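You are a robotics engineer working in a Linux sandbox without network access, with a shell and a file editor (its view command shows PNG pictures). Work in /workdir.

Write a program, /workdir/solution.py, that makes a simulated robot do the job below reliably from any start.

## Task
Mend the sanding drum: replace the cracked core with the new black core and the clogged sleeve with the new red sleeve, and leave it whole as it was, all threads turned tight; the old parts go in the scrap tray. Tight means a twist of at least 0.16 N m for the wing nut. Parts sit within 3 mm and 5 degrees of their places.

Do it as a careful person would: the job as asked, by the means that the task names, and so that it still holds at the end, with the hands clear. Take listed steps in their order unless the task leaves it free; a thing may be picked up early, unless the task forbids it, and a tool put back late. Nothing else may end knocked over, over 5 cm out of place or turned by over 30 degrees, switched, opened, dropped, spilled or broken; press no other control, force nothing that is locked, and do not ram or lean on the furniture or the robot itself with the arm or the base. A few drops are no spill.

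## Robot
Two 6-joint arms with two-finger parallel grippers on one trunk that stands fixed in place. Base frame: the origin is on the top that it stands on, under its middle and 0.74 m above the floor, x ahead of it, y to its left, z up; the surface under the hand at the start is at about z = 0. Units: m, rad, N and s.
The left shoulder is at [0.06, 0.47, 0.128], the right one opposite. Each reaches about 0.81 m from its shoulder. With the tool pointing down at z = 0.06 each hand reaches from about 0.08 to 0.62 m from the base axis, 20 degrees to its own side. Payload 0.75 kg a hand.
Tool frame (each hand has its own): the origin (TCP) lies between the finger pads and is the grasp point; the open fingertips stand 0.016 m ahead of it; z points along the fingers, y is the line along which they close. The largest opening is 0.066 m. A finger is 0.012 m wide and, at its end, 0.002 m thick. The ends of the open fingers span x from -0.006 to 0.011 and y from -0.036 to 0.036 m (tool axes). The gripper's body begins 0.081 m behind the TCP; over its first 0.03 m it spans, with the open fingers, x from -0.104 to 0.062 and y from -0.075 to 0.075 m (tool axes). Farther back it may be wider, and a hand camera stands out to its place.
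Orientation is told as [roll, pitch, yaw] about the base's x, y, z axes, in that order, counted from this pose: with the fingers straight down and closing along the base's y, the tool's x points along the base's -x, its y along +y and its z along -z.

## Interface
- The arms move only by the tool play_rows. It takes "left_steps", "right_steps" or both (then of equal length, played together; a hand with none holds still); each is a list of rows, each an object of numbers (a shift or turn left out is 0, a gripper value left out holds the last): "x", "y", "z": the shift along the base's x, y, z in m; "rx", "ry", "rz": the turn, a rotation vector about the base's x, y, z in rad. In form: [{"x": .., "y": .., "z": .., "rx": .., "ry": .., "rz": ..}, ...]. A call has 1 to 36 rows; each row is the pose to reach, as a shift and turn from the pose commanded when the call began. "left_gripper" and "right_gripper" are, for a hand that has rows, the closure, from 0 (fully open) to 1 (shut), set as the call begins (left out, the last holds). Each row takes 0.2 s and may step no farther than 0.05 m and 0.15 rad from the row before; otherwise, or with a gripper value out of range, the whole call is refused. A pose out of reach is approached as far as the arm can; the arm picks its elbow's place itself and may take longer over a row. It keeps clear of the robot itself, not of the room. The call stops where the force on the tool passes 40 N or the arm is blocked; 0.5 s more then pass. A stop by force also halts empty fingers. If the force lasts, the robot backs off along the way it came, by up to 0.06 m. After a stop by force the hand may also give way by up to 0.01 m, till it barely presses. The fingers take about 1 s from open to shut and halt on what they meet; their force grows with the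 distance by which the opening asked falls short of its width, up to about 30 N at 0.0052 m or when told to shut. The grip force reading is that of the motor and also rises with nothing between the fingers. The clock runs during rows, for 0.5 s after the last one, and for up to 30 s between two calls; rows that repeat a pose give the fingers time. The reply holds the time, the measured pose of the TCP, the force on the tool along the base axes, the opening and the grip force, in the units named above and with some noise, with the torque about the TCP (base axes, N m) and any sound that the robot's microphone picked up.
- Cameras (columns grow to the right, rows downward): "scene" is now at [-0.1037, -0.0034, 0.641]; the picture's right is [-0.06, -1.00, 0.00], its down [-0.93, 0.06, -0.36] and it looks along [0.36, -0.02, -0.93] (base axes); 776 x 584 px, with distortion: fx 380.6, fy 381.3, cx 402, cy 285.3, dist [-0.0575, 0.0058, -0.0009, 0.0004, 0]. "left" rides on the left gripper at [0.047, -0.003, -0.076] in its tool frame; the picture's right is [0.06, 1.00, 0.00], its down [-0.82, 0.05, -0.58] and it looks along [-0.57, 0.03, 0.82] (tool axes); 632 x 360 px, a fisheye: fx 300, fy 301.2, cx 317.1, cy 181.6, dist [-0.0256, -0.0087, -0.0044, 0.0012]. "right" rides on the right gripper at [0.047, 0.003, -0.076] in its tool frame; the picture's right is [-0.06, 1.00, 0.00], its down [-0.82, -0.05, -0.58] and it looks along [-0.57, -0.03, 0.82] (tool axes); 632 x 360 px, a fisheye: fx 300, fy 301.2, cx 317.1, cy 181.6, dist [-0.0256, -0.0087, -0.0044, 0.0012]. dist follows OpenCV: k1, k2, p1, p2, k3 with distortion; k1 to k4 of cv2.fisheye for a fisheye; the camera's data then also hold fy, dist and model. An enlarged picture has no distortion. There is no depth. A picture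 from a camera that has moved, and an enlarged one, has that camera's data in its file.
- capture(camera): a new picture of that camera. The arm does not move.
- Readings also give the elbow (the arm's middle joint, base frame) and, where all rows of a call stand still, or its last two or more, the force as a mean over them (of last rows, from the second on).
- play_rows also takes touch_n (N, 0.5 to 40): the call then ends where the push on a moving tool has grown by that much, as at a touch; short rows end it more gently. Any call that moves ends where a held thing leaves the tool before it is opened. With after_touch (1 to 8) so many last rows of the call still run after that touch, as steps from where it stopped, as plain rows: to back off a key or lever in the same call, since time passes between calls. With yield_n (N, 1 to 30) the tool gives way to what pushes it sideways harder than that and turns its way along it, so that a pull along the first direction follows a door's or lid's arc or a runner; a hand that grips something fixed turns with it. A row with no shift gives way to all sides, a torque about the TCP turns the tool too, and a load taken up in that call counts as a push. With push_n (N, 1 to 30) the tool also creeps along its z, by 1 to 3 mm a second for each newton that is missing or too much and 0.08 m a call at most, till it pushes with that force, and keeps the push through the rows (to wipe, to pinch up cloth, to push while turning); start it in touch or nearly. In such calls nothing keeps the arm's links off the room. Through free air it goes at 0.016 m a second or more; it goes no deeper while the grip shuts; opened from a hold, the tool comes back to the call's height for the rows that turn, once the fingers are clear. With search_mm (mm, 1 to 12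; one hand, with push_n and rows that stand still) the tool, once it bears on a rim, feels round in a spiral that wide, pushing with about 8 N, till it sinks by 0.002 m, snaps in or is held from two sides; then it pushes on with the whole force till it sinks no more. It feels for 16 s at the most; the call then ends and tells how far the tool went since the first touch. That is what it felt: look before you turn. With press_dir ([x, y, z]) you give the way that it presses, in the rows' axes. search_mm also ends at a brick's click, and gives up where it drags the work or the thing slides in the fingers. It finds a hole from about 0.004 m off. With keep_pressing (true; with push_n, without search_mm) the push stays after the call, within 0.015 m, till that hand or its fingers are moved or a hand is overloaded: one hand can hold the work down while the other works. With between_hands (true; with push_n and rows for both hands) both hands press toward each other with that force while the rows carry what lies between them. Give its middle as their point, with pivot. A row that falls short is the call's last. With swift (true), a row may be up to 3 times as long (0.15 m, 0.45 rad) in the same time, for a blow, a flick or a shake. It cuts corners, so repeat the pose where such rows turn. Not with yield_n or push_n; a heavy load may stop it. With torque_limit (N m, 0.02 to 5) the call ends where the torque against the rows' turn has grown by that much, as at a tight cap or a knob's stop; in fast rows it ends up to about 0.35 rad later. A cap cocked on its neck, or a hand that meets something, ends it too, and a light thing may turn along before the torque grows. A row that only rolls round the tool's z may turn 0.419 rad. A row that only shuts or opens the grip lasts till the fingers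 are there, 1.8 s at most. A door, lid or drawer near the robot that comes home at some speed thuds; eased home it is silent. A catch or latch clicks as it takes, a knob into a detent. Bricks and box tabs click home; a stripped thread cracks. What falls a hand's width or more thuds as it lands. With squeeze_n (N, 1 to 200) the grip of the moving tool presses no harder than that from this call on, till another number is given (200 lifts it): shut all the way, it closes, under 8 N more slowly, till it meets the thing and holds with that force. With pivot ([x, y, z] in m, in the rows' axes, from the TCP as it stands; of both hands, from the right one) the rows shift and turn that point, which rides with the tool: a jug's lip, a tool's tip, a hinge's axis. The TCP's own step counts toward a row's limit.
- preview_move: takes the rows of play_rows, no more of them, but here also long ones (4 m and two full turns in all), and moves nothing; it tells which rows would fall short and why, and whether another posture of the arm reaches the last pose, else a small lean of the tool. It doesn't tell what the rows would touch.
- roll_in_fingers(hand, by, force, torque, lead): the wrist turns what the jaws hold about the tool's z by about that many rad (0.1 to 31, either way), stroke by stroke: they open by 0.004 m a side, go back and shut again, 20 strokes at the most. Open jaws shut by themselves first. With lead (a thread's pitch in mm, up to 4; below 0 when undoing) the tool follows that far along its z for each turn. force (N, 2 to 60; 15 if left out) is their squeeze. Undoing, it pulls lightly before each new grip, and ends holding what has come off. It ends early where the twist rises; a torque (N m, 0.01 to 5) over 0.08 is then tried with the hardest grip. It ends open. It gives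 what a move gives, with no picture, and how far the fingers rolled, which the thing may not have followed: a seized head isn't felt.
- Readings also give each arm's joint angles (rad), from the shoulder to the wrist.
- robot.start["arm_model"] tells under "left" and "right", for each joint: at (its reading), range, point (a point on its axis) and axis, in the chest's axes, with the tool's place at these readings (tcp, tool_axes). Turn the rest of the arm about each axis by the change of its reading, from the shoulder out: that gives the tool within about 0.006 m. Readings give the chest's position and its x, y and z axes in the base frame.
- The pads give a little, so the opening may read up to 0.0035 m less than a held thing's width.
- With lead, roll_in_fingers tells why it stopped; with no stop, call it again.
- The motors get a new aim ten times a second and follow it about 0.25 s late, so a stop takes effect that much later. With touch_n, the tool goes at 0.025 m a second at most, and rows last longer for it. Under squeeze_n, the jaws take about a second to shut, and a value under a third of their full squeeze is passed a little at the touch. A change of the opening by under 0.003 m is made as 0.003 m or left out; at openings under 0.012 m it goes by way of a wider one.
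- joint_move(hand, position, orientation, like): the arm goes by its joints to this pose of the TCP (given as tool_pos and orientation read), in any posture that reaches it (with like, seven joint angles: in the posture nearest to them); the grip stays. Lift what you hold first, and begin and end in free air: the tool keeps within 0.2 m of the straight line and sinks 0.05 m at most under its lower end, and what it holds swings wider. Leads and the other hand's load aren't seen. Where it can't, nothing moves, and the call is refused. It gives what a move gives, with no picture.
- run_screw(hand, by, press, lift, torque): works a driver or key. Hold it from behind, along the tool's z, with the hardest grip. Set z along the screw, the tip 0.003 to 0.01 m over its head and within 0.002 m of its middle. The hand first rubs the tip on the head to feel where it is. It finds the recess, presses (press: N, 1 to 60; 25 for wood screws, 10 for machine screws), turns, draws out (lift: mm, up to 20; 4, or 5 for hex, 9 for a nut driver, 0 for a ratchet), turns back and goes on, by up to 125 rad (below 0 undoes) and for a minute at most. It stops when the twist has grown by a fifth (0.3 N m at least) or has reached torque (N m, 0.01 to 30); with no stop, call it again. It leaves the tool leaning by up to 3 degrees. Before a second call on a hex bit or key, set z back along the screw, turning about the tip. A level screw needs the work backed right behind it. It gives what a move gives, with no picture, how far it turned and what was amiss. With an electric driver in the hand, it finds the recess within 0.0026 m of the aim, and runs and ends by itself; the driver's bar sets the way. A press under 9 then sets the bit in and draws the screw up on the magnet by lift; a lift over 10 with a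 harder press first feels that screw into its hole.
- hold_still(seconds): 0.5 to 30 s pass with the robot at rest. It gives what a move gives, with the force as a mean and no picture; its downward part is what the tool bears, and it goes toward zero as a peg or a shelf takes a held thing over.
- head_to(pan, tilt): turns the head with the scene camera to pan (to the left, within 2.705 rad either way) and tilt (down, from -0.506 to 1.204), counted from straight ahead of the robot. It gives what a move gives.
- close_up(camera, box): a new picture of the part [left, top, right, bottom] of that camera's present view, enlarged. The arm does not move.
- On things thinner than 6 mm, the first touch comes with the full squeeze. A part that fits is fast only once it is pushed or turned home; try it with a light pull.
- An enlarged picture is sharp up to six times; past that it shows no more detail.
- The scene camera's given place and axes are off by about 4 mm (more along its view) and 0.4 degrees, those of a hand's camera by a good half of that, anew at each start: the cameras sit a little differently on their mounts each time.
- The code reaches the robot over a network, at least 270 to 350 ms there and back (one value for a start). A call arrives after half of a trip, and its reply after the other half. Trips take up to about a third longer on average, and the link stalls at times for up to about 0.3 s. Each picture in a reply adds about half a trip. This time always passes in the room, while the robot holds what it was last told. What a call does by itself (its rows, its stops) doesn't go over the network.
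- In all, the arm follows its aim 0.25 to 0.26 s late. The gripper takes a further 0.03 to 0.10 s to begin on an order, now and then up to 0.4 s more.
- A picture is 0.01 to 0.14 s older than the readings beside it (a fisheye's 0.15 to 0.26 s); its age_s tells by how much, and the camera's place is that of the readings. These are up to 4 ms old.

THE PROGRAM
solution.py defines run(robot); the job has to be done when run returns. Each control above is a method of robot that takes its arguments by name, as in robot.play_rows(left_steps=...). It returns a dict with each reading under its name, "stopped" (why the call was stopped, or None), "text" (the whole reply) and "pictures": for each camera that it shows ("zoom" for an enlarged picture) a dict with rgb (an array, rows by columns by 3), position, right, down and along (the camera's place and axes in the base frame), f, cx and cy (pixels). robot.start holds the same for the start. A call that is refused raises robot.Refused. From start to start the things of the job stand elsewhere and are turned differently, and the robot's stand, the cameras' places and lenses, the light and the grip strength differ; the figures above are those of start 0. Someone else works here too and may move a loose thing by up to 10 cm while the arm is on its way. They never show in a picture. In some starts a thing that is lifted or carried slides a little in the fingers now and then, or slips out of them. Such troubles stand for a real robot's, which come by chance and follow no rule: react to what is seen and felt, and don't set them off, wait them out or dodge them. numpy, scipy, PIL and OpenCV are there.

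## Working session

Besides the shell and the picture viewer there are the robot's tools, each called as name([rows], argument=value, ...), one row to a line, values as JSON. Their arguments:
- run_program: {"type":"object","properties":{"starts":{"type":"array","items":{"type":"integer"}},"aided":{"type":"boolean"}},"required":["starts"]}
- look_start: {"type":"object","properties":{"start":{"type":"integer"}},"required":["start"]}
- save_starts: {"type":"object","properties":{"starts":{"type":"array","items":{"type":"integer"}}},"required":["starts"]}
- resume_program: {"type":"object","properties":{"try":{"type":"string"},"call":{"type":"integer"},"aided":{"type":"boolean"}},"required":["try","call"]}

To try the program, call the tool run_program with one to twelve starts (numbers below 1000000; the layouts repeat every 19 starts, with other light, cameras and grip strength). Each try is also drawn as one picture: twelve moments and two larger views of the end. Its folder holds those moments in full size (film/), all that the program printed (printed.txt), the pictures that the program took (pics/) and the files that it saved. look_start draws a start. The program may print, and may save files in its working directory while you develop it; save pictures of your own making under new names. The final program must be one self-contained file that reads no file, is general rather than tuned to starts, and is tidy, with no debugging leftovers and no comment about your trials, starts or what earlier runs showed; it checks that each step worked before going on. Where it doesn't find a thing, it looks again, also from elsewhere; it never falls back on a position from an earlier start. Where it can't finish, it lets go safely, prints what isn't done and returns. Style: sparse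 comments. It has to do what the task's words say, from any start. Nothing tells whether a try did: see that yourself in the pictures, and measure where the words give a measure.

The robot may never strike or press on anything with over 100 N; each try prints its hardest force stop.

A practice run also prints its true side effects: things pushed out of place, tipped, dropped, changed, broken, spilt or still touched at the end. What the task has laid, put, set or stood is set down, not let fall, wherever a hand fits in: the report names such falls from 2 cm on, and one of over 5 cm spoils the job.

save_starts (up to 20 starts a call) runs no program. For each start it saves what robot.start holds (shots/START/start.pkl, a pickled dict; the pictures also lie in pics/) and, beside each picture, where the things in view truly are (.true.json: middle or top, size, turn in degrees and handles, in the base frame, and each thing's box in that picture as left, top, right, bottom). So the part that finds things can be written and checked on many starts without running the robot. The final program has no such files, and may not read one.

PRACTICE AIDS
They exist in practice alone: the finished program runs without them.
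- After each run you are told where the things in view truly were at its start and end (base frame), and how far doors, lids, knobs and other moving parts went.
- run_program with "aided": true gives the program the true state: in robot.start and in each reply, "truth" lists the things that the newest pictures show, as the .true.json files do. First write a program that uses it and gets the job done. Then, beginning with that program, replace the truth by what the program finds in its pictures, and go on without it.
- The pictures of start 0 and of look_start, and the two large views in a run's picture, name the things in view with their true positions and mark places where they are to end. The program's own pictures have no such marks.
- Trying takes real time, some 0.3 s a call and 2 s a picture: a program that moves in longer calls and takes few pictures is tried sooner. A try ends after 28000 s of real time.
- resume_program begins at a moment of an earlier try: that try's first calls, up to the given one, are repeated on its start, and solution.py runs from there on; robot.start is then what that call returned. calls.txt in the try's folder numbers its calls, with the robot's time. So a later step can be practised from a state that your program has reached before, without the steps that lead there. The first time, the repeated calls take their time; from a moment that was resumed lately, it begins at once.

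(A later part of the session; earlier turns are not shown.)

```bash
cd /workdir/dev; cat p5.py p6.py
```

```text
class Bench:
    """What is where, and how the hands can get at it."""

    def __init__(self, hands):
        self.hands = hands
        self.stack = ['cracked core', 'clogged sleeve', 'washer', 'wing nut']
        self.nut = upright(0, 0, SEATS['wing nut'])
        self.places = {}
        self.clutter = np.zeros((0, 3))

    def shape(self, name):
        return stand_shape(self.stack) if name == 'stand' else SHAPES[name]

    def seated(self, name):
        return self.nut if name == 'wing nut' else pose([0, 0, SEATS[name]])

    def over(self, name, spot, margin=0.):
        size = np.array(PATCHES[name][0])
        return (abs(apply(inv(self.places[name]), spot)[:2]) < size / 2 - margin).all()

    def grounded(self, name, T, shot):
        """The pose moved along the line of sight on to whatever lies under it."""
        spot, ray = foot(name, T), T[:3, 3] - shot.T[:3, 3]
        floor = .008 if self.over('stand', spot, .006) else .004 if self.over('tray', spot) else 0
        return tidied(name, pose(ray * (floor - spot[2]) / ray[2]) @ T)

    def move_tray(self, T):
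        before = self.places.get('tray', T)
        after = upright(*T[:2, 3], 0, heading(before) + wrap(heading(T) - heading(before), np.pi))
        for name, place in self.places.items():
            if name in GRIPS and self.over('tray', foot(name, place)):
                self.places[name] = after @ inv(before) @ place
        self.places['tray'] = after

    def cover_tall(self, shot, name, spot):
        """Masks the tall things that stand between the camera and this spot."""
        eye = shot.T[:3, 3]
        for other, T in self.places.items():
            pieces = [apply(T, piece[0]) for piece in self.shape(other) if other != name]
            shot.covers += [shot.hull(p) for p in pieces if p[:, 2].max() > .04 and norm(p.mean(0) - eye) < norm(spot - eye)]

    def note_clutter(self, shot):
        tints, seen = shot.chart(0.)
        strange = (seen & ~is_bench(*tints) & (tints[0] > -.9)).astype(np.uint8)
        strange = cv2.morphologyEx(strange, cv2.MORPH_OPEN, np.ones((5, 5)))
        strange = cv2.morphologyEx(strange, cv2.MORPH_CLOSE, np.ones((9, 9)))
        heights = np.minimum(1.6 * CELL * strange.cumsum(0) + .02, .3)
        rim = (strange > cv2.erode(strange, np.ones((3, 3)))) | (strange > 0) & (np.indices(strange.shape) % 6 == 0).all(0)
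        feet = [FOOT + [*hand.chain.points[0, :2], 0] for hand in self.hands]
        self.clutter = np.vstack([np.c_[GRID[rim], heights[rim]], POST, *feet])

    def obstacles(self, near, *skip):
        points = np.vstack([self.clutter] + [cloud(self.shape(n), T) for n, T in self.places.items() if n not in skip])
        return np.vstack([points[norm(points[:, :2] - near[:2], axis=1) < .35], [0, 0, -1]])

    def nearest_first(self, spot):
        return sorted(self.hands, key=lambda hand: norm(spot - hand.chain.points[0]))

    def best_yaw(self, hand, spot, tilt, poses, skip, yaws):
        """The roomiest heading in which the hand reaches all poses."""
        azimuth, points = hand.azimuth(spot), self.obstacles(spot, *skip)
        twists = np.arange(-2.25, 2.3, .25) if yaws is None else wrap(np.array(yaws) - azimuth)
        options = []
        for twist in twists[abs(twists) < 2.75]:
            room = min(clearance(T, points) for T in poses(azimuth + twist))
            if room > .003:
                options.append(((.002 + .01 * abs(tilt)) * abs(twist) - min(room, .02), azimuth + twist))
        return next((yaw for _, yaw in sorted(options) if all(map(hand.reaches, poses(yaw)))), None)

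    def stand_view(self, hand, yaw, tilt, distance=.22):
        stand = self.places['stand'] if hand.stand is None else hand.stand
        return viewing(stand[:3, 3] + [0, 0, .07], yaw, tilt, distance)

    def yaw_at_stand(self, hand, name, tilt, mounting, yaws=None):
        def poses(yaw):
            grip = gripping(name, lifted(self.places['stand'], SEATS[name]), yaw, tilt)
            return [grip, aside(aloft(grip), tilt) if mounting else aloft(grip), self.stand_view(hand, yaw, tilt)]
        return self.best_yaw(hand, self.places['stand'][:3, 3], tilt, poses, ['stand', name], yaws)

    def yaw_on_bench(self, hand, name, tilt, grip, yaws=None):
        def poses(yaw):
            T = grip(yaw, tilt)
            return [T, aloft(T), backed(T, .18)]
        return self.best_yaw(hand, grip(0, 0)[:3, 3], tilt, poses, [name], yaws)

    def parking_spots(self, hand, name, lying):
        stand = self.places['stand'][:3, 3]
        home = self.places['tray'][:3, 3] if name in SCRAP else stand
        spots = np.dstack([GRID, 0 * GRID[..., 0]])[::8, ::8].reshape(-1, 3)
        spots = spots[(norm(spots - stand, axis=1) < .28) & (spots[:, 0] > .08)]
        room = cKDTree(self.obstacles(stand, name)[:, :2]).query(spots[:, :2])[0]
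        merit = np.minimum(room, .12 if lying else .085) - .1 * norm(spots - stand, axis=1)
        for user in {hand, self.nearest_first(home)[0]}:
            merit -= .4 * norm((spots - user.chain.points[0])[:, :2], axis=1).clip(.45)
        return [spots[i] for i in np.argsort(-merit) if room[i] > .045 and not self.over('tray', spots[i])][:16]

    def tray_spots(self, hand, name):
        spots = apply(self.places['tray'], [[x, y, .004] for x in (-.036, .036) for y in (0, -.02, .02)])
        order = np.tile([0, 1, 1], 2) - norm(spots - hand.chain.points[0], axis=1)
        others = [foot(n, T) for n, T in self.places.items() if n in GRIPS and n != name]
        return [spot for spot in spots[np.argsort(order)] if all(norm(spot - p) > .06 for p in others)]

    def plan_drop(self, hand, name, held, target, tilt):
        """The spot and the heading for putting a held part down, if this hand can."""
        if target == 'stand':
            yaw = self.yaw_at_stand(hand, name, tilt, True)
            return None if yaw is None else (self.places['stand'][:3, 3], yaw)
        lying = slant(tool([0, 0, 0], 0, tilt) @ held) > .8
        for spot in self.tray_spots(hand, name) if target == 'tray' else self.parking_spots(hand, name, lying):
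            sideways = hand.azimuth(spot) + np.array([-2, -1.6, -1.2, 1.2, 1.6, 2]) if lying and target == 'bench' else None
            yaw = self.yaw_on_bench(hand, name, tilt, partial(putting, name, held, spot), sideways)
            if yaw is not None:
                return spot, yaw
        return None

    @staticmethod
    def ways(name, T, target):
        """Headings and tilts for taking a part and for putting it down, those that stand it up first."""
        both = [heading(T), heading(T) + np.pi]
        if slant(T) < .1:
            return [(both if name == 'wing nut' else None, tilt, tilt) for tilt in TILTS]
        options = []
        for yaw, tilt in product(both, TILTS if target != 'stand' else ()):
            tip = np.arctan2(T[:2, 2] @ [np.cos(yaw), np.sin(yaw)], T[2, 2])
            for rest in (0, np.sign(tip) * RESTS[name][1][0], tip) if target == 'bench' else (tip,):
                end = np.clip(tilt + tip - rest, -.75, .88)
                miss = abs(tilt + tip - rest - end)
                if miss < .42:
                    options.append((abs(rest) + miss + .2 * abs(tilt) + .1 * abs(end), [yaw], tilt, end))
        return [option[1:] for option in sorted(options)]

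    def plan(self, name, target):
        """Hand, heading and tilt for taking a part, and the tilt for putting it down."""
        T = self.places['stand'] @ self.seated(name) if name in self.stack else self.places[name]
        for (yaws, tilt, end), hand in product(self.ways(name, T, target), self.nearest_first(T[:3, 3])):
            yaw = (self.yaw_at_stand(hand, name, tilt, False, yaws) if name in self.stack
                   else self.yaw_on_bench(hand, name, tilt, partial(gripping, name, T), yaws))
            if yaw is not None and self.plan_drop(hand, name, inv(gripping(name, T, yaw, tilt)) @ T, target, end):
                return hand, yaw, tilt, end
        return None


class Job(Bench):
    def __init__(self, robot):
        super().__init__([Hand(robot, 'left'), Hand(robot, 'right')])
        self.robot = robot
        self.scene_error = np.eye(4)
        self.first_sight = None

    def scene(self, box=None):
        if box is None:
            return Shot(self.robot.capture(camera='scene')['pictures']['scene'], self.scene_error)
        return Shot(self.robot.close_up(camera='scene', box=box)['pictures']['zoom'], self.scene_error)

    def clear_view(self, but=None):
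        for hand in self.hands:
            if hand is not but:
                hand.rest()

    def overviews(self, near):
        """Wide pictures of the bench from the head and then from the hands, each with its box and its camera."""
        self.clear_view()
        for pan, tilt in (0., 1.1), (.6 if near[1] > 0 else -.6, 1.2):
            self.robot.head_to(pan=pan, tilt=tilt)
            shot = self.scene()
            yield shot, [0, 0, *shot.image.shape[1::-1]], self.scene
        middle = self.places.get('stand', pose([.2, 0, 0]))[:3, 3]
        for spot in middle + LOOKOUTS:
            hand = self.nearest_first(spot)[0]
            views = [viewing(spot, hand.azimuth(spot), tilt, .33) for tilt in (0, .35, .62)]
            view = next((T for T in views if hand.reaches(T) and clearance(T, self.obstacles(spot)) > .02), None)
            if view is not None:
                self.clear_view(but=hand)
                hand.travel(view)
                yield hand.look(WIDE), WIDE, hand.look

    def survey(self):
        for shot, _, _ in self.overviews(np.zeros(3)):
            if self.first_sight is None:
                self.first_sight, first = shot.chart(.012)[0], shot
            for name in [name for name in PATCHES if name not in self.places]:
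                T = shot.find(name, self.shape(name))
                if T is not None:
                    self.places[name] = T
                    shot.cover(self.shape(name), T)
                    first.cover(self.shape(name), T)
            self.note_clutter(first)
            if len(self.places) == len(PATCHES):
                return
        raise Trouble('not found: ' + ', '.join(name for name in PATCHES if name not in self.places))

    def find_tray(self):
        for shot, _, _ in self.overviews(self.places['tray'][:3, 3]):
            T = shot.find('tray', SHAPES['tray'])
            if T is not None:
                return self.move_tray(T)
        raise Trouble('the tray was not found')

    def search(self, name):
        """Finds a part that has gone astray, on the spindle or on the bench."""
        near = min(self.hands, key=lambda hand: hand.resting).where()[:3, 3]
        if norm((near - self.places['stand'][:3, 3])[:2]) < .08 and self.on_spindle(name):
            return
        for shot, box, camera in self.overviews(near):
            self.cover_tall(shot, name, np.array([0, 0, -1]))
            tints, seen = shot.chart(.012)
            mask = PATCHES[name][2](*tints) if name in PATCHES else ~is_bench(*tints) & (norm(tints - self.first_sight, axis=0) > .2)
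            for other in set(self.places) & set(GRIPS):
                seen &= norm(GRID - foot(other, self.places[other])[:2], axis=2) > .03
            for spot in sorted((T[:3, 3] for T in patches((.04, .04), mask, mask, seen)), key=lambda p: norm(p - near)):
                close = camera(shot.box_round(spot, box))
                self.cover_tall(close, name, spot)
                T, share = close.recognise(name, spot)
                if share > .72:
                    self.places[name] = self.grounded(name, T, close)
                    return
        raise Trouble(f'the {name} was not found')

    def see_stand(self, hand, yaw, tilt, distance=.22, doubtful=None):
        """Looks at the stand to correct the hand, and to tell whether a doubtful part is on it."""
        self.clear_view(but=hand)
        hand.travel(self.stand_view(hand, yaw, tilt, distance))
        shot, first = hand.look(), hand.stand is None
        guess, spread, reach = (self.places['stand'], (.02, .06), 150) if first else (hand.stand, (.005, .02), 50)
        stack = [name for name in self.stack if name != doubtful]
        stand, share = shot.fit(stand_shape(stack), guess, np.repeat(spread, 3), reach)
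        if doubtful:
            T, other = shot.fit(stand_shape(stack + [doubtful]), guess, np.repeat(spread, 3), reach)
            if doubtful == 'wing nut' or other > np.clip(share + .08, .66, .85):
                stack, stand, share = stack + [doubtful], T, other
        if share < .45:
            raise Mishap('the stand was not recognised')
        if 'wing nut' in stack:
            guesses = [stand @ upright(0, 0, z, a) for z in (SEATS['wing nut'], NUT_FREE) for a in np.arange(0, np.pi, .13)]
            nut, share = shot.likeliest(SHAPES['wing nut'], guesses, [.0005, .0005, .003, .01, .01, .1], 0, 4)
            if share > .55:
                self.nut = upright(0, 0, (inv(stand) @ nut)[2, 3], heading(nut) - heading(stand))
            elif doubtful:
                stack.pop()
            else:
                raise Mishap('the wing nut was not recognised')
        self.stack = stack
        hand.learn(stand, self.places['stand'])

    def overhead(self):
        """The hand, heading and tilt for working straight over the spindle."""
        spot = self.places['stand'][:3, 3]
        for tilt, hand in product((0, .1, .2), self.nearest_first(spot)):
            if hand.reaches(tool(spot + [0, 0, TRAVEL], hand.azimuth(spot), tilt)):
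                return hand, hand.azimuth(spot), tilt
        raise Trouble('the spindle is out of reach')

    def on_spindle(self, name):
        self.see_stand(*self.overhead(), doubtful=name)
        return name in self.stack

    def calibrate(self):
        spot = self.places['stand'][:3, 3]
        for hand in self.hands:
            if not hand.sight_fingers():
                self.clear_view(but=hand)
                hand.travel(tool([.25, .6 * hand.chain.points[0, 1], .3], 0))
                if not hand.sight_fingers():
                    raise Mishap('the fingertips were not recognised')
            for twist, distance in (0, .27), (-1.2, .22), (1.2, .22), (0, .22):
                views = [(hand.azimuth(spot) + twist * (.4 if tilt else 1), tilt, distance) for tilt in TILTS]
                view = next((v for v in views if hand.reaches(aloft(self.stand_view(hand, *v)))), None)
                if view:
                    with suppress(Mishap):
                        self.see_stand(hand, *view)
            if len(hand.views) < 2:
                raise Mishap('the stand was not recognised')
        error = upright(*np.mean([hand.stand[:2, 3] for hand in self.hands], 0) - spot[:2])
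        self.scene_error = error @ self.scene_error
        self.places = {name: error @ T for name, T in self.places.items()}
        self.clutter = apply(error, self.clutter)

    def half_turns_up(self):
        return 2 * (self.nut[2, 3] - SEATS['wing nut']) / PITCH

    def strokes(self, sense, paces, **options):
        """Pushes the wings round by half turns, the fingers between them; returns whether they resisted."""
        hand, azimuth, tilt = self.overhead()
        twist = wrap(heading(hand.stand @ self.nut) + np.pi / 2 - azimuth + sense * .35, np.pi) - sense * .35
        goal = tool(hand.stand[:3, 3] + [0, 0, .151], azimuth, tilt) @ upright(0, 0, -PAD[2], -twist)
        hand.enclose(goal)
        for i, pace in enumerate(paces):
            if i:
                hand.swing(goal[:3, 3], -sense * SWING, grip=0)
                hand.keep_at(goal[:3, 3])
            if hand.swing(goal[:3, 3], sense * SWING, pace, grip=FORK, **options):
                return True
        return False

    def loosen(self):
        hand = self.overhead()[0]
        for _ in range(4):
            if not self.on_spindle('wing nut') or self.nut[2, 3] > NUT_FREE - .002:
                return
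            self.strokes(1, [.41] * int(16 - self.half_turns_up()))
            hand.grip(0)
            hand.rise()
        raise Trouble('the wing nut does not come loose')

    def tighten(self):
        hand = self.overhead()[0]
        if not self.on_spindle('wing nut'):
            self.attempt(self.carry, 'wing nut', 'stand')
            raise Mishap('the wing nut had come off')
        quick = int(np.clip(self.half_turns_up() - 2, 0, 11))
        if not self.strokes(-1, [.3] * quick + [.04] * 7, torque_limit=.15):
            raise Mishap('the wing nut did not come to bear')
        for _ in range(30):
            hand.roll(-.02)
            if hand.reading('torque')[2] > .35:
                break
        else:
            raise Mishap('the wing nut is not tight')
        hand.roll(.3)
        hand.grip(0)
        hand.rise()
        if not self.on_spindle('wing nut') or self.half_turns_up() > 3:
            raise Mishap('the wing nut is not down')

    def see_part(self, hand, name, view):
        """Looks at a loose part; returns how far it is from where it was taken to be."""
        self.clear_view(but=hand)
        hand.travel(view)
        before, shot = self.places.pop(name), hand.look()
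        self.cover_tall(shot, name, foot(name, before))
        tip = .01 if slant(before) < .1 else .08
        T, share = shot.match(SHAPES[name], before, [.015, .015, .002, tip, tip, .15], 100)
        if share < .72:
            other, better = shot.recognise(name, foot(name, before))
            if better > max(share + .1, .72):
                T, share = self.grounded(name, other, shot), better
        if share < .55:
            raise Mishap(f'the {name} is not where it was')
        self.places[name] = tidied(name, T)
        return cKDTree(body(name, before)).query(body(name, T))[0].max()

    def aim(self, hand, name, yaw, tilt):
        """Looks at a part until it is sure where it is; returns its pose and the grip for it."""
        def grip(T):
            keyed = name == 'wing nut' or slant(T) > .1
            return gripping(name, T, yaw + keyed * wrap(heading(T) - yaw, np.pi), tilt)

        if name in self.stack:
            self.see_stand(hand, yaw, tilt)
            return hand.stand @ self.seated(name), grip(hand.stand @ self.seated(name))
        for distance in .18, .145, .145, .145:
            change = self.see_part(hand, name, backed(grip(self.places[name]), distance))
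            if change > .015:
                break
            if distance < .15 and change < .004:
                return self.places[name], grip(self.places[name])
        raise Mishap(f'the {name} has moved')

    def pick(self, hand, name, yaw, tilt):
        T, grip = self.aim(hand, name, yaw, tilt)
        hand.enclose(grip)
        self.stack = [other for other in self.stack if other != name]
        self.places.pop(name, None)
        width, _, _, squeeze = GRIPS[name]
        hand.span = hand.grip(1, squeeze_n=squeeze)
        if abs(hand.span - width) > (.004 if slant(T) < .1 else .03):
            raise Mishap(f'the fingers missed the {name}')
        hand.load, hand.held = name, inv(hand.where()) @ (upright(*T[:3, 3], heading(grip)) if slant(T) < .1 else T)
        hand.go(aloft(grip), step=.008)

    @staticmethod
    def see_held(hand, shot):
        """Finds how the part now sits in the fingers; returns whether it was recognised."""
        squash = [1.025, .97, 1] if hand.load == 'black core' else 1
        shape = [(points * squash, *rest) for points, *rest in SHAPES[hand.load]]
        T, share = shot.match(shape, hand.where() @ hand.held, [.004, .002, .006, .01, .15, .05], shot.pixels(.009, hand.where()[:3, 3]))
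        if share > .55:
            hand.held = inv(hand.where()) @ T
        shot.cover(shape, hand.where() @ hand.held)
        return share > .55

    def tray_in_place(self, shot):
        before = self.places['tray']
        T, share = shot.fit(SHAPES['tray'], before, [.015, .015, .002, .005, .005, .1], 60)
        if share < .4:
            self.find_tray()
        else:
            self.move_tray(T)
        return share >= .4 and norm(gap(before, T)[:2]) < .006

    def set_down(self, hand, target, tilt):
        name = hand.load
        for _ in range(5):
            drop = self.plan_drop(hand, name, hand.held, target, tilt)
            if drop is None:
                break
            spot, yaw = drop
            self.clear_view(but=hand)
            hand.travel(lifted(putting(name, hand.held, spot, yaw, tilt), .06))
            shot, tray = hand.look(WIDE), self.places['tray']
            self.see_held(hand, shot)
            if target == 'tray' and not self.tray_in_place(shot):
                continue
            goal = putting(name, hand.held, spot + gap(tray, self.places['tray'])[:3], yaw, tilt)
            hand.go(lifted(goal, .05))
            hand.lower(lifted(goal, -.002))
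            if gap(goal, hand.where())[2] < .012:
                T = goal @ hand.held
                self.places[name] = upright(*foot(name, T), heading(T)) if slant(T) < .5 else tidied(name, T)
                hand.release()
                hand.go(lifted(goal, .05), step=.008)
                hand.grip(0)
                self.see_part(hand, name, backed(goal, .18))
                return
            self.clutter = np.vstack([self.clutter, foot(name, hand.where() @ hand.held)])
            hand.rise()
        raise Mishap(f'there is no room for the {name}')

    def thread_on(self, hand, tilt):
        name = hand.load
        yaw = self.yaw_at_stand(hand, name, tilt, True)
        if yaw is None:
            raise Mishap('the way to the spindle is not free')
        entry = SEATS['washer'] if name == 'red sleeve' else TIP
        seat = NUT_FREE if name == 'wing nut' else SEATS[name]

        def at(height):
            return upright(*hand.stand[:2, 3], hand.stand[2, 3] + height, yaw) @ inv(hand.held)

        def height():
            return (hand.where() @ hand.held)[2, 3] - hand.stand[2, 3]

        for _ in range(3):
            hand.travel(aside(at(TIP + .02), tilt))
            shot = hand.look()
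            if not self.see_held(hand, shot):
                raise Mishap(f'the {name} has shifted in the fingers')
            stand, share = shot.fit(stand_shape(self.stack), hand.stand, np.repeat([.002, .003], 3))
            if share > .45:
                hand.keep_stand(stand)
            hand.go(at(TIP + .014), at(entry + .014), step=.008)
            hand.settle(at(entry + .006), .0007)
            hand.go(at(max(entry - .011, seat - .004)), step=.003, learn=False)
            if height() < entry - .005:
                hand.lower(at(seat - .004))
                if height() < seat + .004:
                    hand.release()
                    hand.rise()
                    return self.see_stand(hand, yaw, tilt, doubtful=name)
            hand.go(at(TIP + .02), step=.008)
        raise Mishap(f'the {name} does not go on')

    def transfer(self, name, target):
        """Takes a part there in one go, if a hand can."""
        plan = self.plan(name, target)
        if plan:
            hand, yaw, tilt, end = plan
            self.pick(hand, name, yaw, tilt)
            if target == 'stand':
                self.thread_on(hand, end)
            else:
                self.set_down(hand, target, end)
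        return bool(plan)

    def carry(self, name, target):
        if name not in self.stack and name not in self.places:
            self.search(name)
        if target == 'bench' and name in self.places:
            return
        for _ in range(5):
            if self.transfer(name, target):
                break
            if not self.transfer(name, 'bench'):
                raise Trouble(f'no hand can get at the {name}')
        arrived = name in self.stack if target == 'stand' else name in self.places
        if not arrived or target == 'tray' and not self.over('tray', foot(name, self.places[name]), .015):
            raise Mishap(f'the {name} is not in its place')

    def free_hands(self):
        for hand in self.hands:
            if hand.load:
                hand.rise()
                self.set_down(hand, 'bench', lean(hand.where()))
            elif hand.reading('grip_width') < .06:
                hand.release()
            hand.rise()

    def attempt(self, step, *details):
        for _ in range(8):
            try:
                self.free_hands()
                return step(*details)
            except (Mishap, self.robot.Refused) as mishap:
                print(f'Trying again: {mishap}.')
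        raise Trouble('it failed again and again')

    def steps(self):
        moves = [(f'take off the {name}', self.carry, name, 'bench') for name in ('wing nut', 'washer')]
        moves += [(f'scrap the {name}', self.carry, name, 'tray') for name in SCRAP]
        moves += [(f'put on the {name}', self.carry, name, 'stand') for name in ('black core', 'red sleeve', 'washer', 'wing nut')]
        return [('find the things', self.survey), ('measure the stand', self.calibrate), ('undo the wing nut', self.loosen),
                *moves, ('tighten the wing nut', self.tighten), ('clear the hands', self.clear_view)]

    def withdraw(self):
        for step in self.free_hands, self.free_hands, self.clear_view:
            with suppress(Mishap, Trouble, self.robot.Refused):
                step()


def run(robot):
    job = Job(robot)
    steps = job.steps()
    for i, (_, *step) in enumerate(steps):
        try:
            job.attempt(*step)
        except Trouble as trouble:
            job.withdraw()
            print(f'Stopped, as {trouble}. Not done: ' + '; '.join(title for title, *_ in steps[i:]) + '.')
            return
    print('The sanding drum is mended.')
```

```bash
cd /workdir/dev; cat dv.py; echo ------; cat e13.py; echo -----; cat e14.py; echo -----; cat t7.py; echo ----; cat tv.py; echo ----; cat ds.py; echo ---; cat sf.py; echo ---; cat tl.py; ls /workdir /workdir/*/ | head -80
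```

```text
import pickle, time, os, traceback, sys
np.set_printoptions(precision=4, suppress=True, linewidth=220)
ALIAS = {'washer': 'clamp washer', 'stand': 'guide wheel', 'tray': 'scrap tray'}
class Spy:
    def __init__(s, robot, n=0): s.r = robot; s.start = robot.start; s.Refused = robot.Refused; s.n = n; s.log = []; s.truth = robot.start.get('truth'); s.fits = []; s.out = open('trace.txt', 'w'); s.t = 0; s.pic = None
    def say(s, *a): print(s.n, '%.0fs' % s.t, *a, file=s.out, flush=True)
    def __getattr__(s, name):
        def f(**kw):
            r = getattr(s.r, name)(**kw); s.n += 1; s.t = r.get('time', s.t)
            if 'truth' in r: s.truth = r['truth']
            if r.get('pictures'): s.pic = s.n
            if r.get('stopped'): s.say('   STOP', r['stopped'][:130])
            if r.get('sound'): s.say('   SOUND', r['sound'])
            s.log.append((s.n, name, kw, {k: v for k, v in r.items() if k not in ('pictures', 'text')})); return r
        return f
    def thing(s, name):
        for o in s.truth or []:
            if o['name'] == ALIAS.get(name, name) and 'centre' in o: return o
    def tr(s, *names): return ' | '.join('%s %s y%s t%s' % (n, (np.array(o['centre']) * 1000).round().astype(int), o['yaw'], o['tilt']) for n in names for o in [s.thing(n)] if o)
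def fmt(T): return '%s r%s' % ((T[:3, 3] * 1000).round(1), np.degrees(turn_vector(T[:3, :3])).round(1))
def instrument(b, job):
    fit = Shot.fit
    def spy_fit(shot, shape, guess, spread, reach=0):
        T, q = fit(shot, shape, guess, spread, reach); who = sys._getframe(1).f_code.co_name
        b.fits.append(dict(pic=b.pic, who=who, cam=shot.T, covers=list(shot.covers), shape=shape, guess=guess, spread=spread, reach=reach, T=T, q=q, truth=b.truth))
        if who not in ('find', '<listcomp>', '<genexpr>'): b.say('    fit', who, 'q%.2f' % q, fmt(T), 'd', (gap(guess, T)[:3] * 1000).round(1))
        return T, q
    Shot.fit = spy_fit
    def wrap_method(cls, name, after=None):
        f = getattr(cls, name)
        def g(self, *a, **k):
            if cls is Job and name in ('carry', 'loosen', 'tighten', 'mend_step'):
                pickle.dump((b.n, [{k: v for k, v in o.__dict__.items() if k not in ('robot', 'reply', 'hands', 'chain')} for o in [self] + self.hands]), open('cp%d.pkl' % b.n, 'wb'))
                b.say('STEP', name, *a)
            r = f(self, *a, **k)
            if after: b.say(' ', name, after(self, a, r))
            return r
        setattr(cls, name, g)
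    state = lambda h: '%s %s F%s w%.4f %s' % (h.side[0], fmt(h.where() @ h.held) if h.load else (h.where()[:3, 3] * 1000).round(1), h.reading('force'), h.reading('grip_width'), b.tr(h.load) if h.load else '')
    for n in ('carry', 'loosen', 'tighten'): wrap_method(Job, n, lambda j, a, r: b.tr(a[0] if a and isinstance(a[0], str) else 'wing nut'))
    wrap_method(Job, 'plan', lambda j, a, r: '%s yaw %.2f tilt %.2f' % (r[0].side, r[1], r[2]))
    wrap_method(Job, 'pick', lambda j, a, r: state(a[0]))
    wrap_method(Job, 'see_stand', lambda j, a, r: '%s %s off %s nut z%.1f yaw %.0f  %s' % (a[0].side[0], fmt(a[0].stand), (a[0].offsets * 1000).round(), j.nut[2, 3] * 1000, np.degrees(wrap(heading(a[0].stand @ j.nut) - np.pi / 2, np.pi)), b.tr('wing nut') if 'wing nut' in j.stack else ''))
    wrap_method(Job, 'see_part', lambda j, a, r: b.tr(a[1]))
    wrap_method(Job, 'see_held', lambda j, a, r: fmt(inv(gripping(a[0].load, np.eye(4), 0, 0) ) ) [:0] + state(a[0]))
    wrap_method(Hand, 'sight_fingers', lambda h, a, r: fmt(h.mount))
    wrap_method(Arm, 'settle', lambda h, a, r: 'miss %s ' % (gap(a[0], h.where())[:3] * 1000).round(1) + state(h))
    rel = Hand.release
    def release(h):
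        if h.load: b.say('  release', state(h))
        rel(h)
    Hand.release = release
MOVES = []
def note(a, q, sense, stop, learn, goal):
    if not stop: MOVES.append(dict(n=a.robot.n, side=a.side, q=a.joints(), want=q - a.offsets, sense=sense, learn=learn, cmd=a.chain.solve(a.command, a.joints()), bias=a.bias.copy(), miss=gap(goal, a.where()), load=a.load, adrift=a.adrift, who=[sys._getframe(k).f_code.co_name for k in (2, 3)], F=a.reading('force')))
Arm.note = note
def dev(robot, todo, resume=None):
    n = 0
    if resume: n, states = pickle.load(open('/workdir/runs/' + resume + '.pkl', 'rb'))
    b = Spy(robot, n); job = Job(b); instrument(b, job)
    if resume:
        for o, d in zip([job] + job.hands, states): o.__dict__.update(d)
    try: todo(job, b)
    except Exception as e: b.say('FAIL', repr(e), [f.name + ':%d' % f.lineno for f in traceback.extract_tb(e.__traceback__)][2:]); print('FAIL', b.n, repr(e))
    pickle.dump(b.log, open('log.pkl', 'wb')); pickle.dump(b.fits, open('fits.pkl', 'wb')); pickle.dump(MOVES, open('moves.pkl', 'wb'))
------
def run(robot):
    dev(robot, lambda job, b: job.mend())
-----
def todo(job, b):
    job.survey(); job.calibrate(); job.loosen(15)
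    rng = np.random.default_rng(int(abs(job.places['stand'][0, 3]) * 1e6))
    job.clear_view(); job.scene()
    for name, target in (('wing nut', 'bench'), ('washer', 'bench'), ('clogged sleeve', 'tray'), ('cracked core', 'tray'), ('black core', 'stand'), ('red sleeve', 'stand')):
        try:
            hand, yaw, tilt = job.plan(name, target)
            job.pick(hand, name, yaw, tilt)
            place = job.plan_drop(hand, name, target, tilt)
            a = hand.where(); z = aloft(place @ inv(hand.held))
            g = gap(a, z); u = rng.uniform(.25, .75)
            hand.go(moved(a, g * u))
            b.say('DROP', name, 'u%.2f' % u, fmt(hand.where() @ hand.held))
            hand.load = None
            hand.move(z, grip=.1, squeeze_n=200, step=.04)
        except (Mishap, Trouble) as e:
            b.say('MISHAP', e); hand.load = None
            if name in job.stack: break
        job.clear_view(); shot = job.scene(); o = b.thing(name)
        b.say('LANDED', name, b.tr(name), 'pic', b.n)
        if not o: continue
        c = np.array(o['centre']); pic = b.log[-1]
        u = shot.project(c); box = [int(v) for v in (u[0] - 50, u[1] - 50, u[0] + 50, u[1] + 50)]
        with suppress(b.Refused): b.close_up(camera='scene', box=box)
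        job.places[name] = upright(c[0], c[1])
        if o['tilt'] > 10:
            hand = job.nearest_first(c)[0]
            for tw in 0, 1.3:
                v = viewing(c, hand.azimuth(c) + tw, 0, .2 if norm(c[:2] - job.places['stand'][:2, 3]) > .12 else .3)
                if hand.reaches(v) and clearance(v, job.obstacles(c, name)) > .005:
                    hand.travel(v); hand.look(); b.say('VIEW', name, b.n, hand.side, b.tr(name))
                    b.fits.append(dict(pic=b.n, who='view', name=name, cam=hand.where() @ hand.mount @ inv(hand.read()), truth=b.truth, tcp=hand.where(), width=hand.reading('grip_width')))
def run(robot):
    dev(robot, todo)
-----
from tv import *
class Fake:
    def __init__(s,st): s.start=st
    def capture(s,camera): return s.start
    def head_to(s,**k): pass
print(lean(tool([0,0,0],1.,.3)), heading(upright(0,0,0,.7)), heading(tool([0,0,0],.7,.3)))
for s in range(19):
    st=pickle.load(open(f'/workdir/shots/{s}/start.pkl','rb')); j=Job(Fake(st)); t0=time.time()
    for h in j.hands: h.resting=True
    j.survey(); line=''
    j.nut=upright(0,0,.136,heading(j.places['stand']))
    for name,target in (('wing nut', 'bench'), ('washer', 'bench'), ('clogged sleeve', 'tray'), ('cracked core', 'tray'),('black core', 'stand'), ('red sleeve', 'stand'), ('washer', 'stand'), ('wing nut', 'stand')):
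        try: h,yaw,tilt=j.plan(name,target)
        except Trouble as e: line+=' | NO '+name; break
        P=j.plan_drop(h,name,target,tilt)
        line+=' | %s t%.2f %.1f %.1f'%(h.side[0],tilt,wrap(yaw-h.azimuth((j.places['stand'] if name in j.stack else j.places[name])[:3,3])),h.twist(P))+(' %s'%(P[:2,3]*100).round().astype(int) if target=='bench' else '')
        if target=='stand': j.stack.append(name); del j.places[name]
        else: j.stack.remove(name); j.places[name]=P
    print(s,(j.places['stand'][:2,3]*100).round().astype(int),line,'%.0fs'%(time.time()-t0))
----
import json, pickle, glob, sys, time
exec(open('/workdir/dev/p1.py').read()); exec(open('/workdir/dev/p2.py').read()); exec(open('/workdir/dev/p3.py').read()); exec(open('/workdir/dev/p4.py').read()); exec(open('/workdir/dev/p5.py').read())
from mont import mont
from truth import things
np.set_printoptions(precision=4, suppress=True, linewidth=200)
def load(path):
    d = json.load(open(path.replace('.png', '.json'))); d['rgb'] = cv2.imread(path)[:, :, ::-1].copy(); return d
def draw(shot, items, k=1, box=None, thick=14):
    im = cv2.resize(shot.image[:, :, ::-1].clip(0, 255).astype(np.uint8), None, fx=k, fy=k, interpolation=cv2.INTER_CUBIC)
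    for shape, T in items:
        P, N, cue, grp = shot.outline(shape, T)
        if not len(P): continue
        U = shot.project(P); t, ok = shot.edges(U, N, cue, 2)
        for u, a, o in zip(U, t, ok):
            cv2.circle(im, tuple(np.round(((u + .5) * k - .5) * 16).astype(int)), thick, (0, 255, 0) if o and abs(a) < 1.5 else (0, 0, 255), -1, cv2.LINE_AA, 4)
    if box: im = im[box[1] * k:box[3] * k, box[0] * k:box[2] * k]
    return im
def readpose(r, side): return pose(r[side + '_tool_pos'], Rotation.from_euler('xyz', r[side + '_orientation']).as_matrix() @ DOWN)
def defish(pic, f=700):
    K = np.array([[pic['f'], 0, pic['cx']], [0, pic['fy'], pic['cy']], [0, 0, 1.]]); K2 = np.array([[f, 0, 450], [0, f, 350], [0, 0, 1.]])
    m = cv2.fisheye.initUndistortRectifyMap(K, np.array(pic['dist']), np.eye(3), K2, (900, 700), cv2.CV_32FC1)
    return dict(rgb=cv2.remap(pic['rgb'], *m, cv2.INTER_CUBIC), f=f, cx=450, cy=350, **{k: pic[k] for k in ('position', 'right', 'down', 'along')})
def fmt(T): return '%s r%s' % ((T[:3, 3] * 1000).round(1), np.degrees(turn_vector(T[:3, :3])).round(1))
----
"""dataset of fits"""
from sf import *
ALIAS = {'washer': 'clamp washer', 'stand': 'guide wheel', 'tray': 'scrap tray'}
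def tru(f,name):
    for o in f['truth'] or []:
        if o['name']==ALIAS.get(name,name) and 'centre' in o: return o
def which(f):
    sh=f['shape']; h=max(p[0][:,2].max() for p in sh); r=norm(sh[-1][0][:,:2],axis=1).max()
    if abs(h-.0235)<1e-3: return 'wing nut'
    if abs(h-.012)<1e-4: return 'washer'
    if abs(h-.0495)<1e-4: return 'red sleeve' if any(p[1]==RED for p in sh) else 'clogged sleeve'
    if abs(h-.05)<1e-4: return 'black core' if sh[-1][1]==DARK else 'cracked core'
    if abs(h-.035)<1e-4: return 'tray'
    return 'stand'
def allfits(pats=('019','020','021')):
    for p in pats:
        for d in sorted(glob.glob(f'/workdir/runs/{p}_start*/fits.pkl')):
            run=d.split('/')[-2]
            for f in fits(run): yield run,f
---
"""show fits: sf.py cols width run:pic[,pic] ..."""
from tv import *
def fits(run): return pickle.load(open(glob.glob(f'/workdir/runs/{run}')[0]+'/fits.pkl','rb'))
import functools
@functools.lru_cache(None)
def picmap(run):
    L=pickle.load(open(f'/workdir/runs/{run}/log.pkl','rb')); ids=[x[0] for x in L if x[1] in ('capture','close_up')]
    f=[p for p in sorted(glob.glob(f'/workdir/runs/{run}/pics/*.png'),key=lambda p:int(p.split('/')[-1].split('_')[0])) if '/000_' not in p]
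    return dict(zip(ids[::-1],f[::-1]))
def picpath(run,pic): return picmap(run)[pic]
def reshot(run,f):
    sh=Shot(load(picpath(run,f['pic']))); sh.T=f['cam']; sh.covers=list(f['covers']); return sh
def picture(run,pic,F=None):
    F=[f for f in (F or fits(run)) if f['pic']==pic]; im=None
    best={}
    for f in F:
        k=(f['who'],len(f['shape']),len(f['shape'][0][0]))
        if k not in best or f['q']>best[k]['q']: best[k]=f
    if not F: im=cv2.imread(picpath(run,pic))
    for f in best.values():
        sh=reshot(run,f)
        if im is not None: 
            base=im; a=draw(sh,[(f['shape'],f['T'])],thick=22); b=draw(sh,[]); m=(a!=b).any(2); base[m]=a[m]
        else: im=draw(sh,[(f['shape'],f['T'])],thick=22)
    cv2.putText(im,'%s %d '%(run,pic)+' '.join('%.2f'%f['q'] for f in best.values()),(5,22),0,.7,(255,0,0),2)
    return im
if __name__=='__main__':
    ims=[]
    for a in sys.argv[3:]:
        run,pics=a.split(':'); F=fits(run)
        for p in (sorted({f['pic'] for f in F}) if pics=='all' else map(int,pics.split(','))): ims.append(picture(run,p,F))
    mont(ims,int(sys.argv[1]),w=int(sys.argv[2]))
---
"""tl.py run a b : list calls"""
from tv import *
run=sys.argv[1]; a,b=int(sys.argv[2]),int(sys.argv[3])
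for n,name,kw,r in pickle.load(open(f'/workdir/runs/{run}/log.pkl','rb')):
    if not a<=n<=b: continue
    side='left' if ('left_steps' in kw or kw.get('hand')=='left' or kw.get('camera')=='left') else 'right'
    if name!='play_rows' and name!='joint_move': print(n,name,{k:v for k,v in kw.items() if k!='box'}); continue
    rows=kw.get(side+'_steps',[]); last=np.array([rows[-1].get(k,0) for k in ('x','y','z','rx','ry','rz')]) if rows else np.zeros(6)
    print(n,'%.0f'%r['time'],name[:4],side[0],len(rows),(last[:3]*1000).round(1),last[3:].round(2),{k.split('_')[-1] if 'grip' in k else k:v for k,v in kw.items() if 'steps' not in k and k not in('position','orientation','like','hand')},'->',(np.array(r[side+'_tool_pos'])*1000).round(1),np.array(r[side+'_orientation']).round(2),'F',r[side+'_force'],'T',r[side+'_torque'][2],'w',r[side+'_grip_width'],r[side+'_finger_force'],(r.get('stopped') or '')[:60],r.get('sound') or '')
/workdir:
dev
pics
runs
shots
solution.py
start0

/workdir/dev/:
a2.pkl
a2.py
a3.py
a4.py
a5.py
ctl0.py
ctl1.py
ds.py
dv.py
e1.py
e10.py
e11.py
e12.py
e13.py
e14.py
e2.py
e3.py
e4.py
e5.py
e6.py
e7.py
e8.py
e9.py
fit0.py
kin0.py
lib0.py
mk.sh
mont.py
old
p1.py
p2.py
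p3.py
p4.py
p5.py
p6.py
plot.py
sf.py
t1.py
t10.py
t11.py
t12.py
t13.py
t14.py
t15.py
t16.py
t2.py
t3.py
t4.py
t5.py
t6.py
t7.py
t8.py
t9.py
tl.py
truth.py
tv.py
vis0.py

/workdir/pics/:

/workdir/runs/:
002_start0
003_start0
004_start0
005_start0
006_start0
007_start0
008_start0
009_start0
010_start0
011_start0
```

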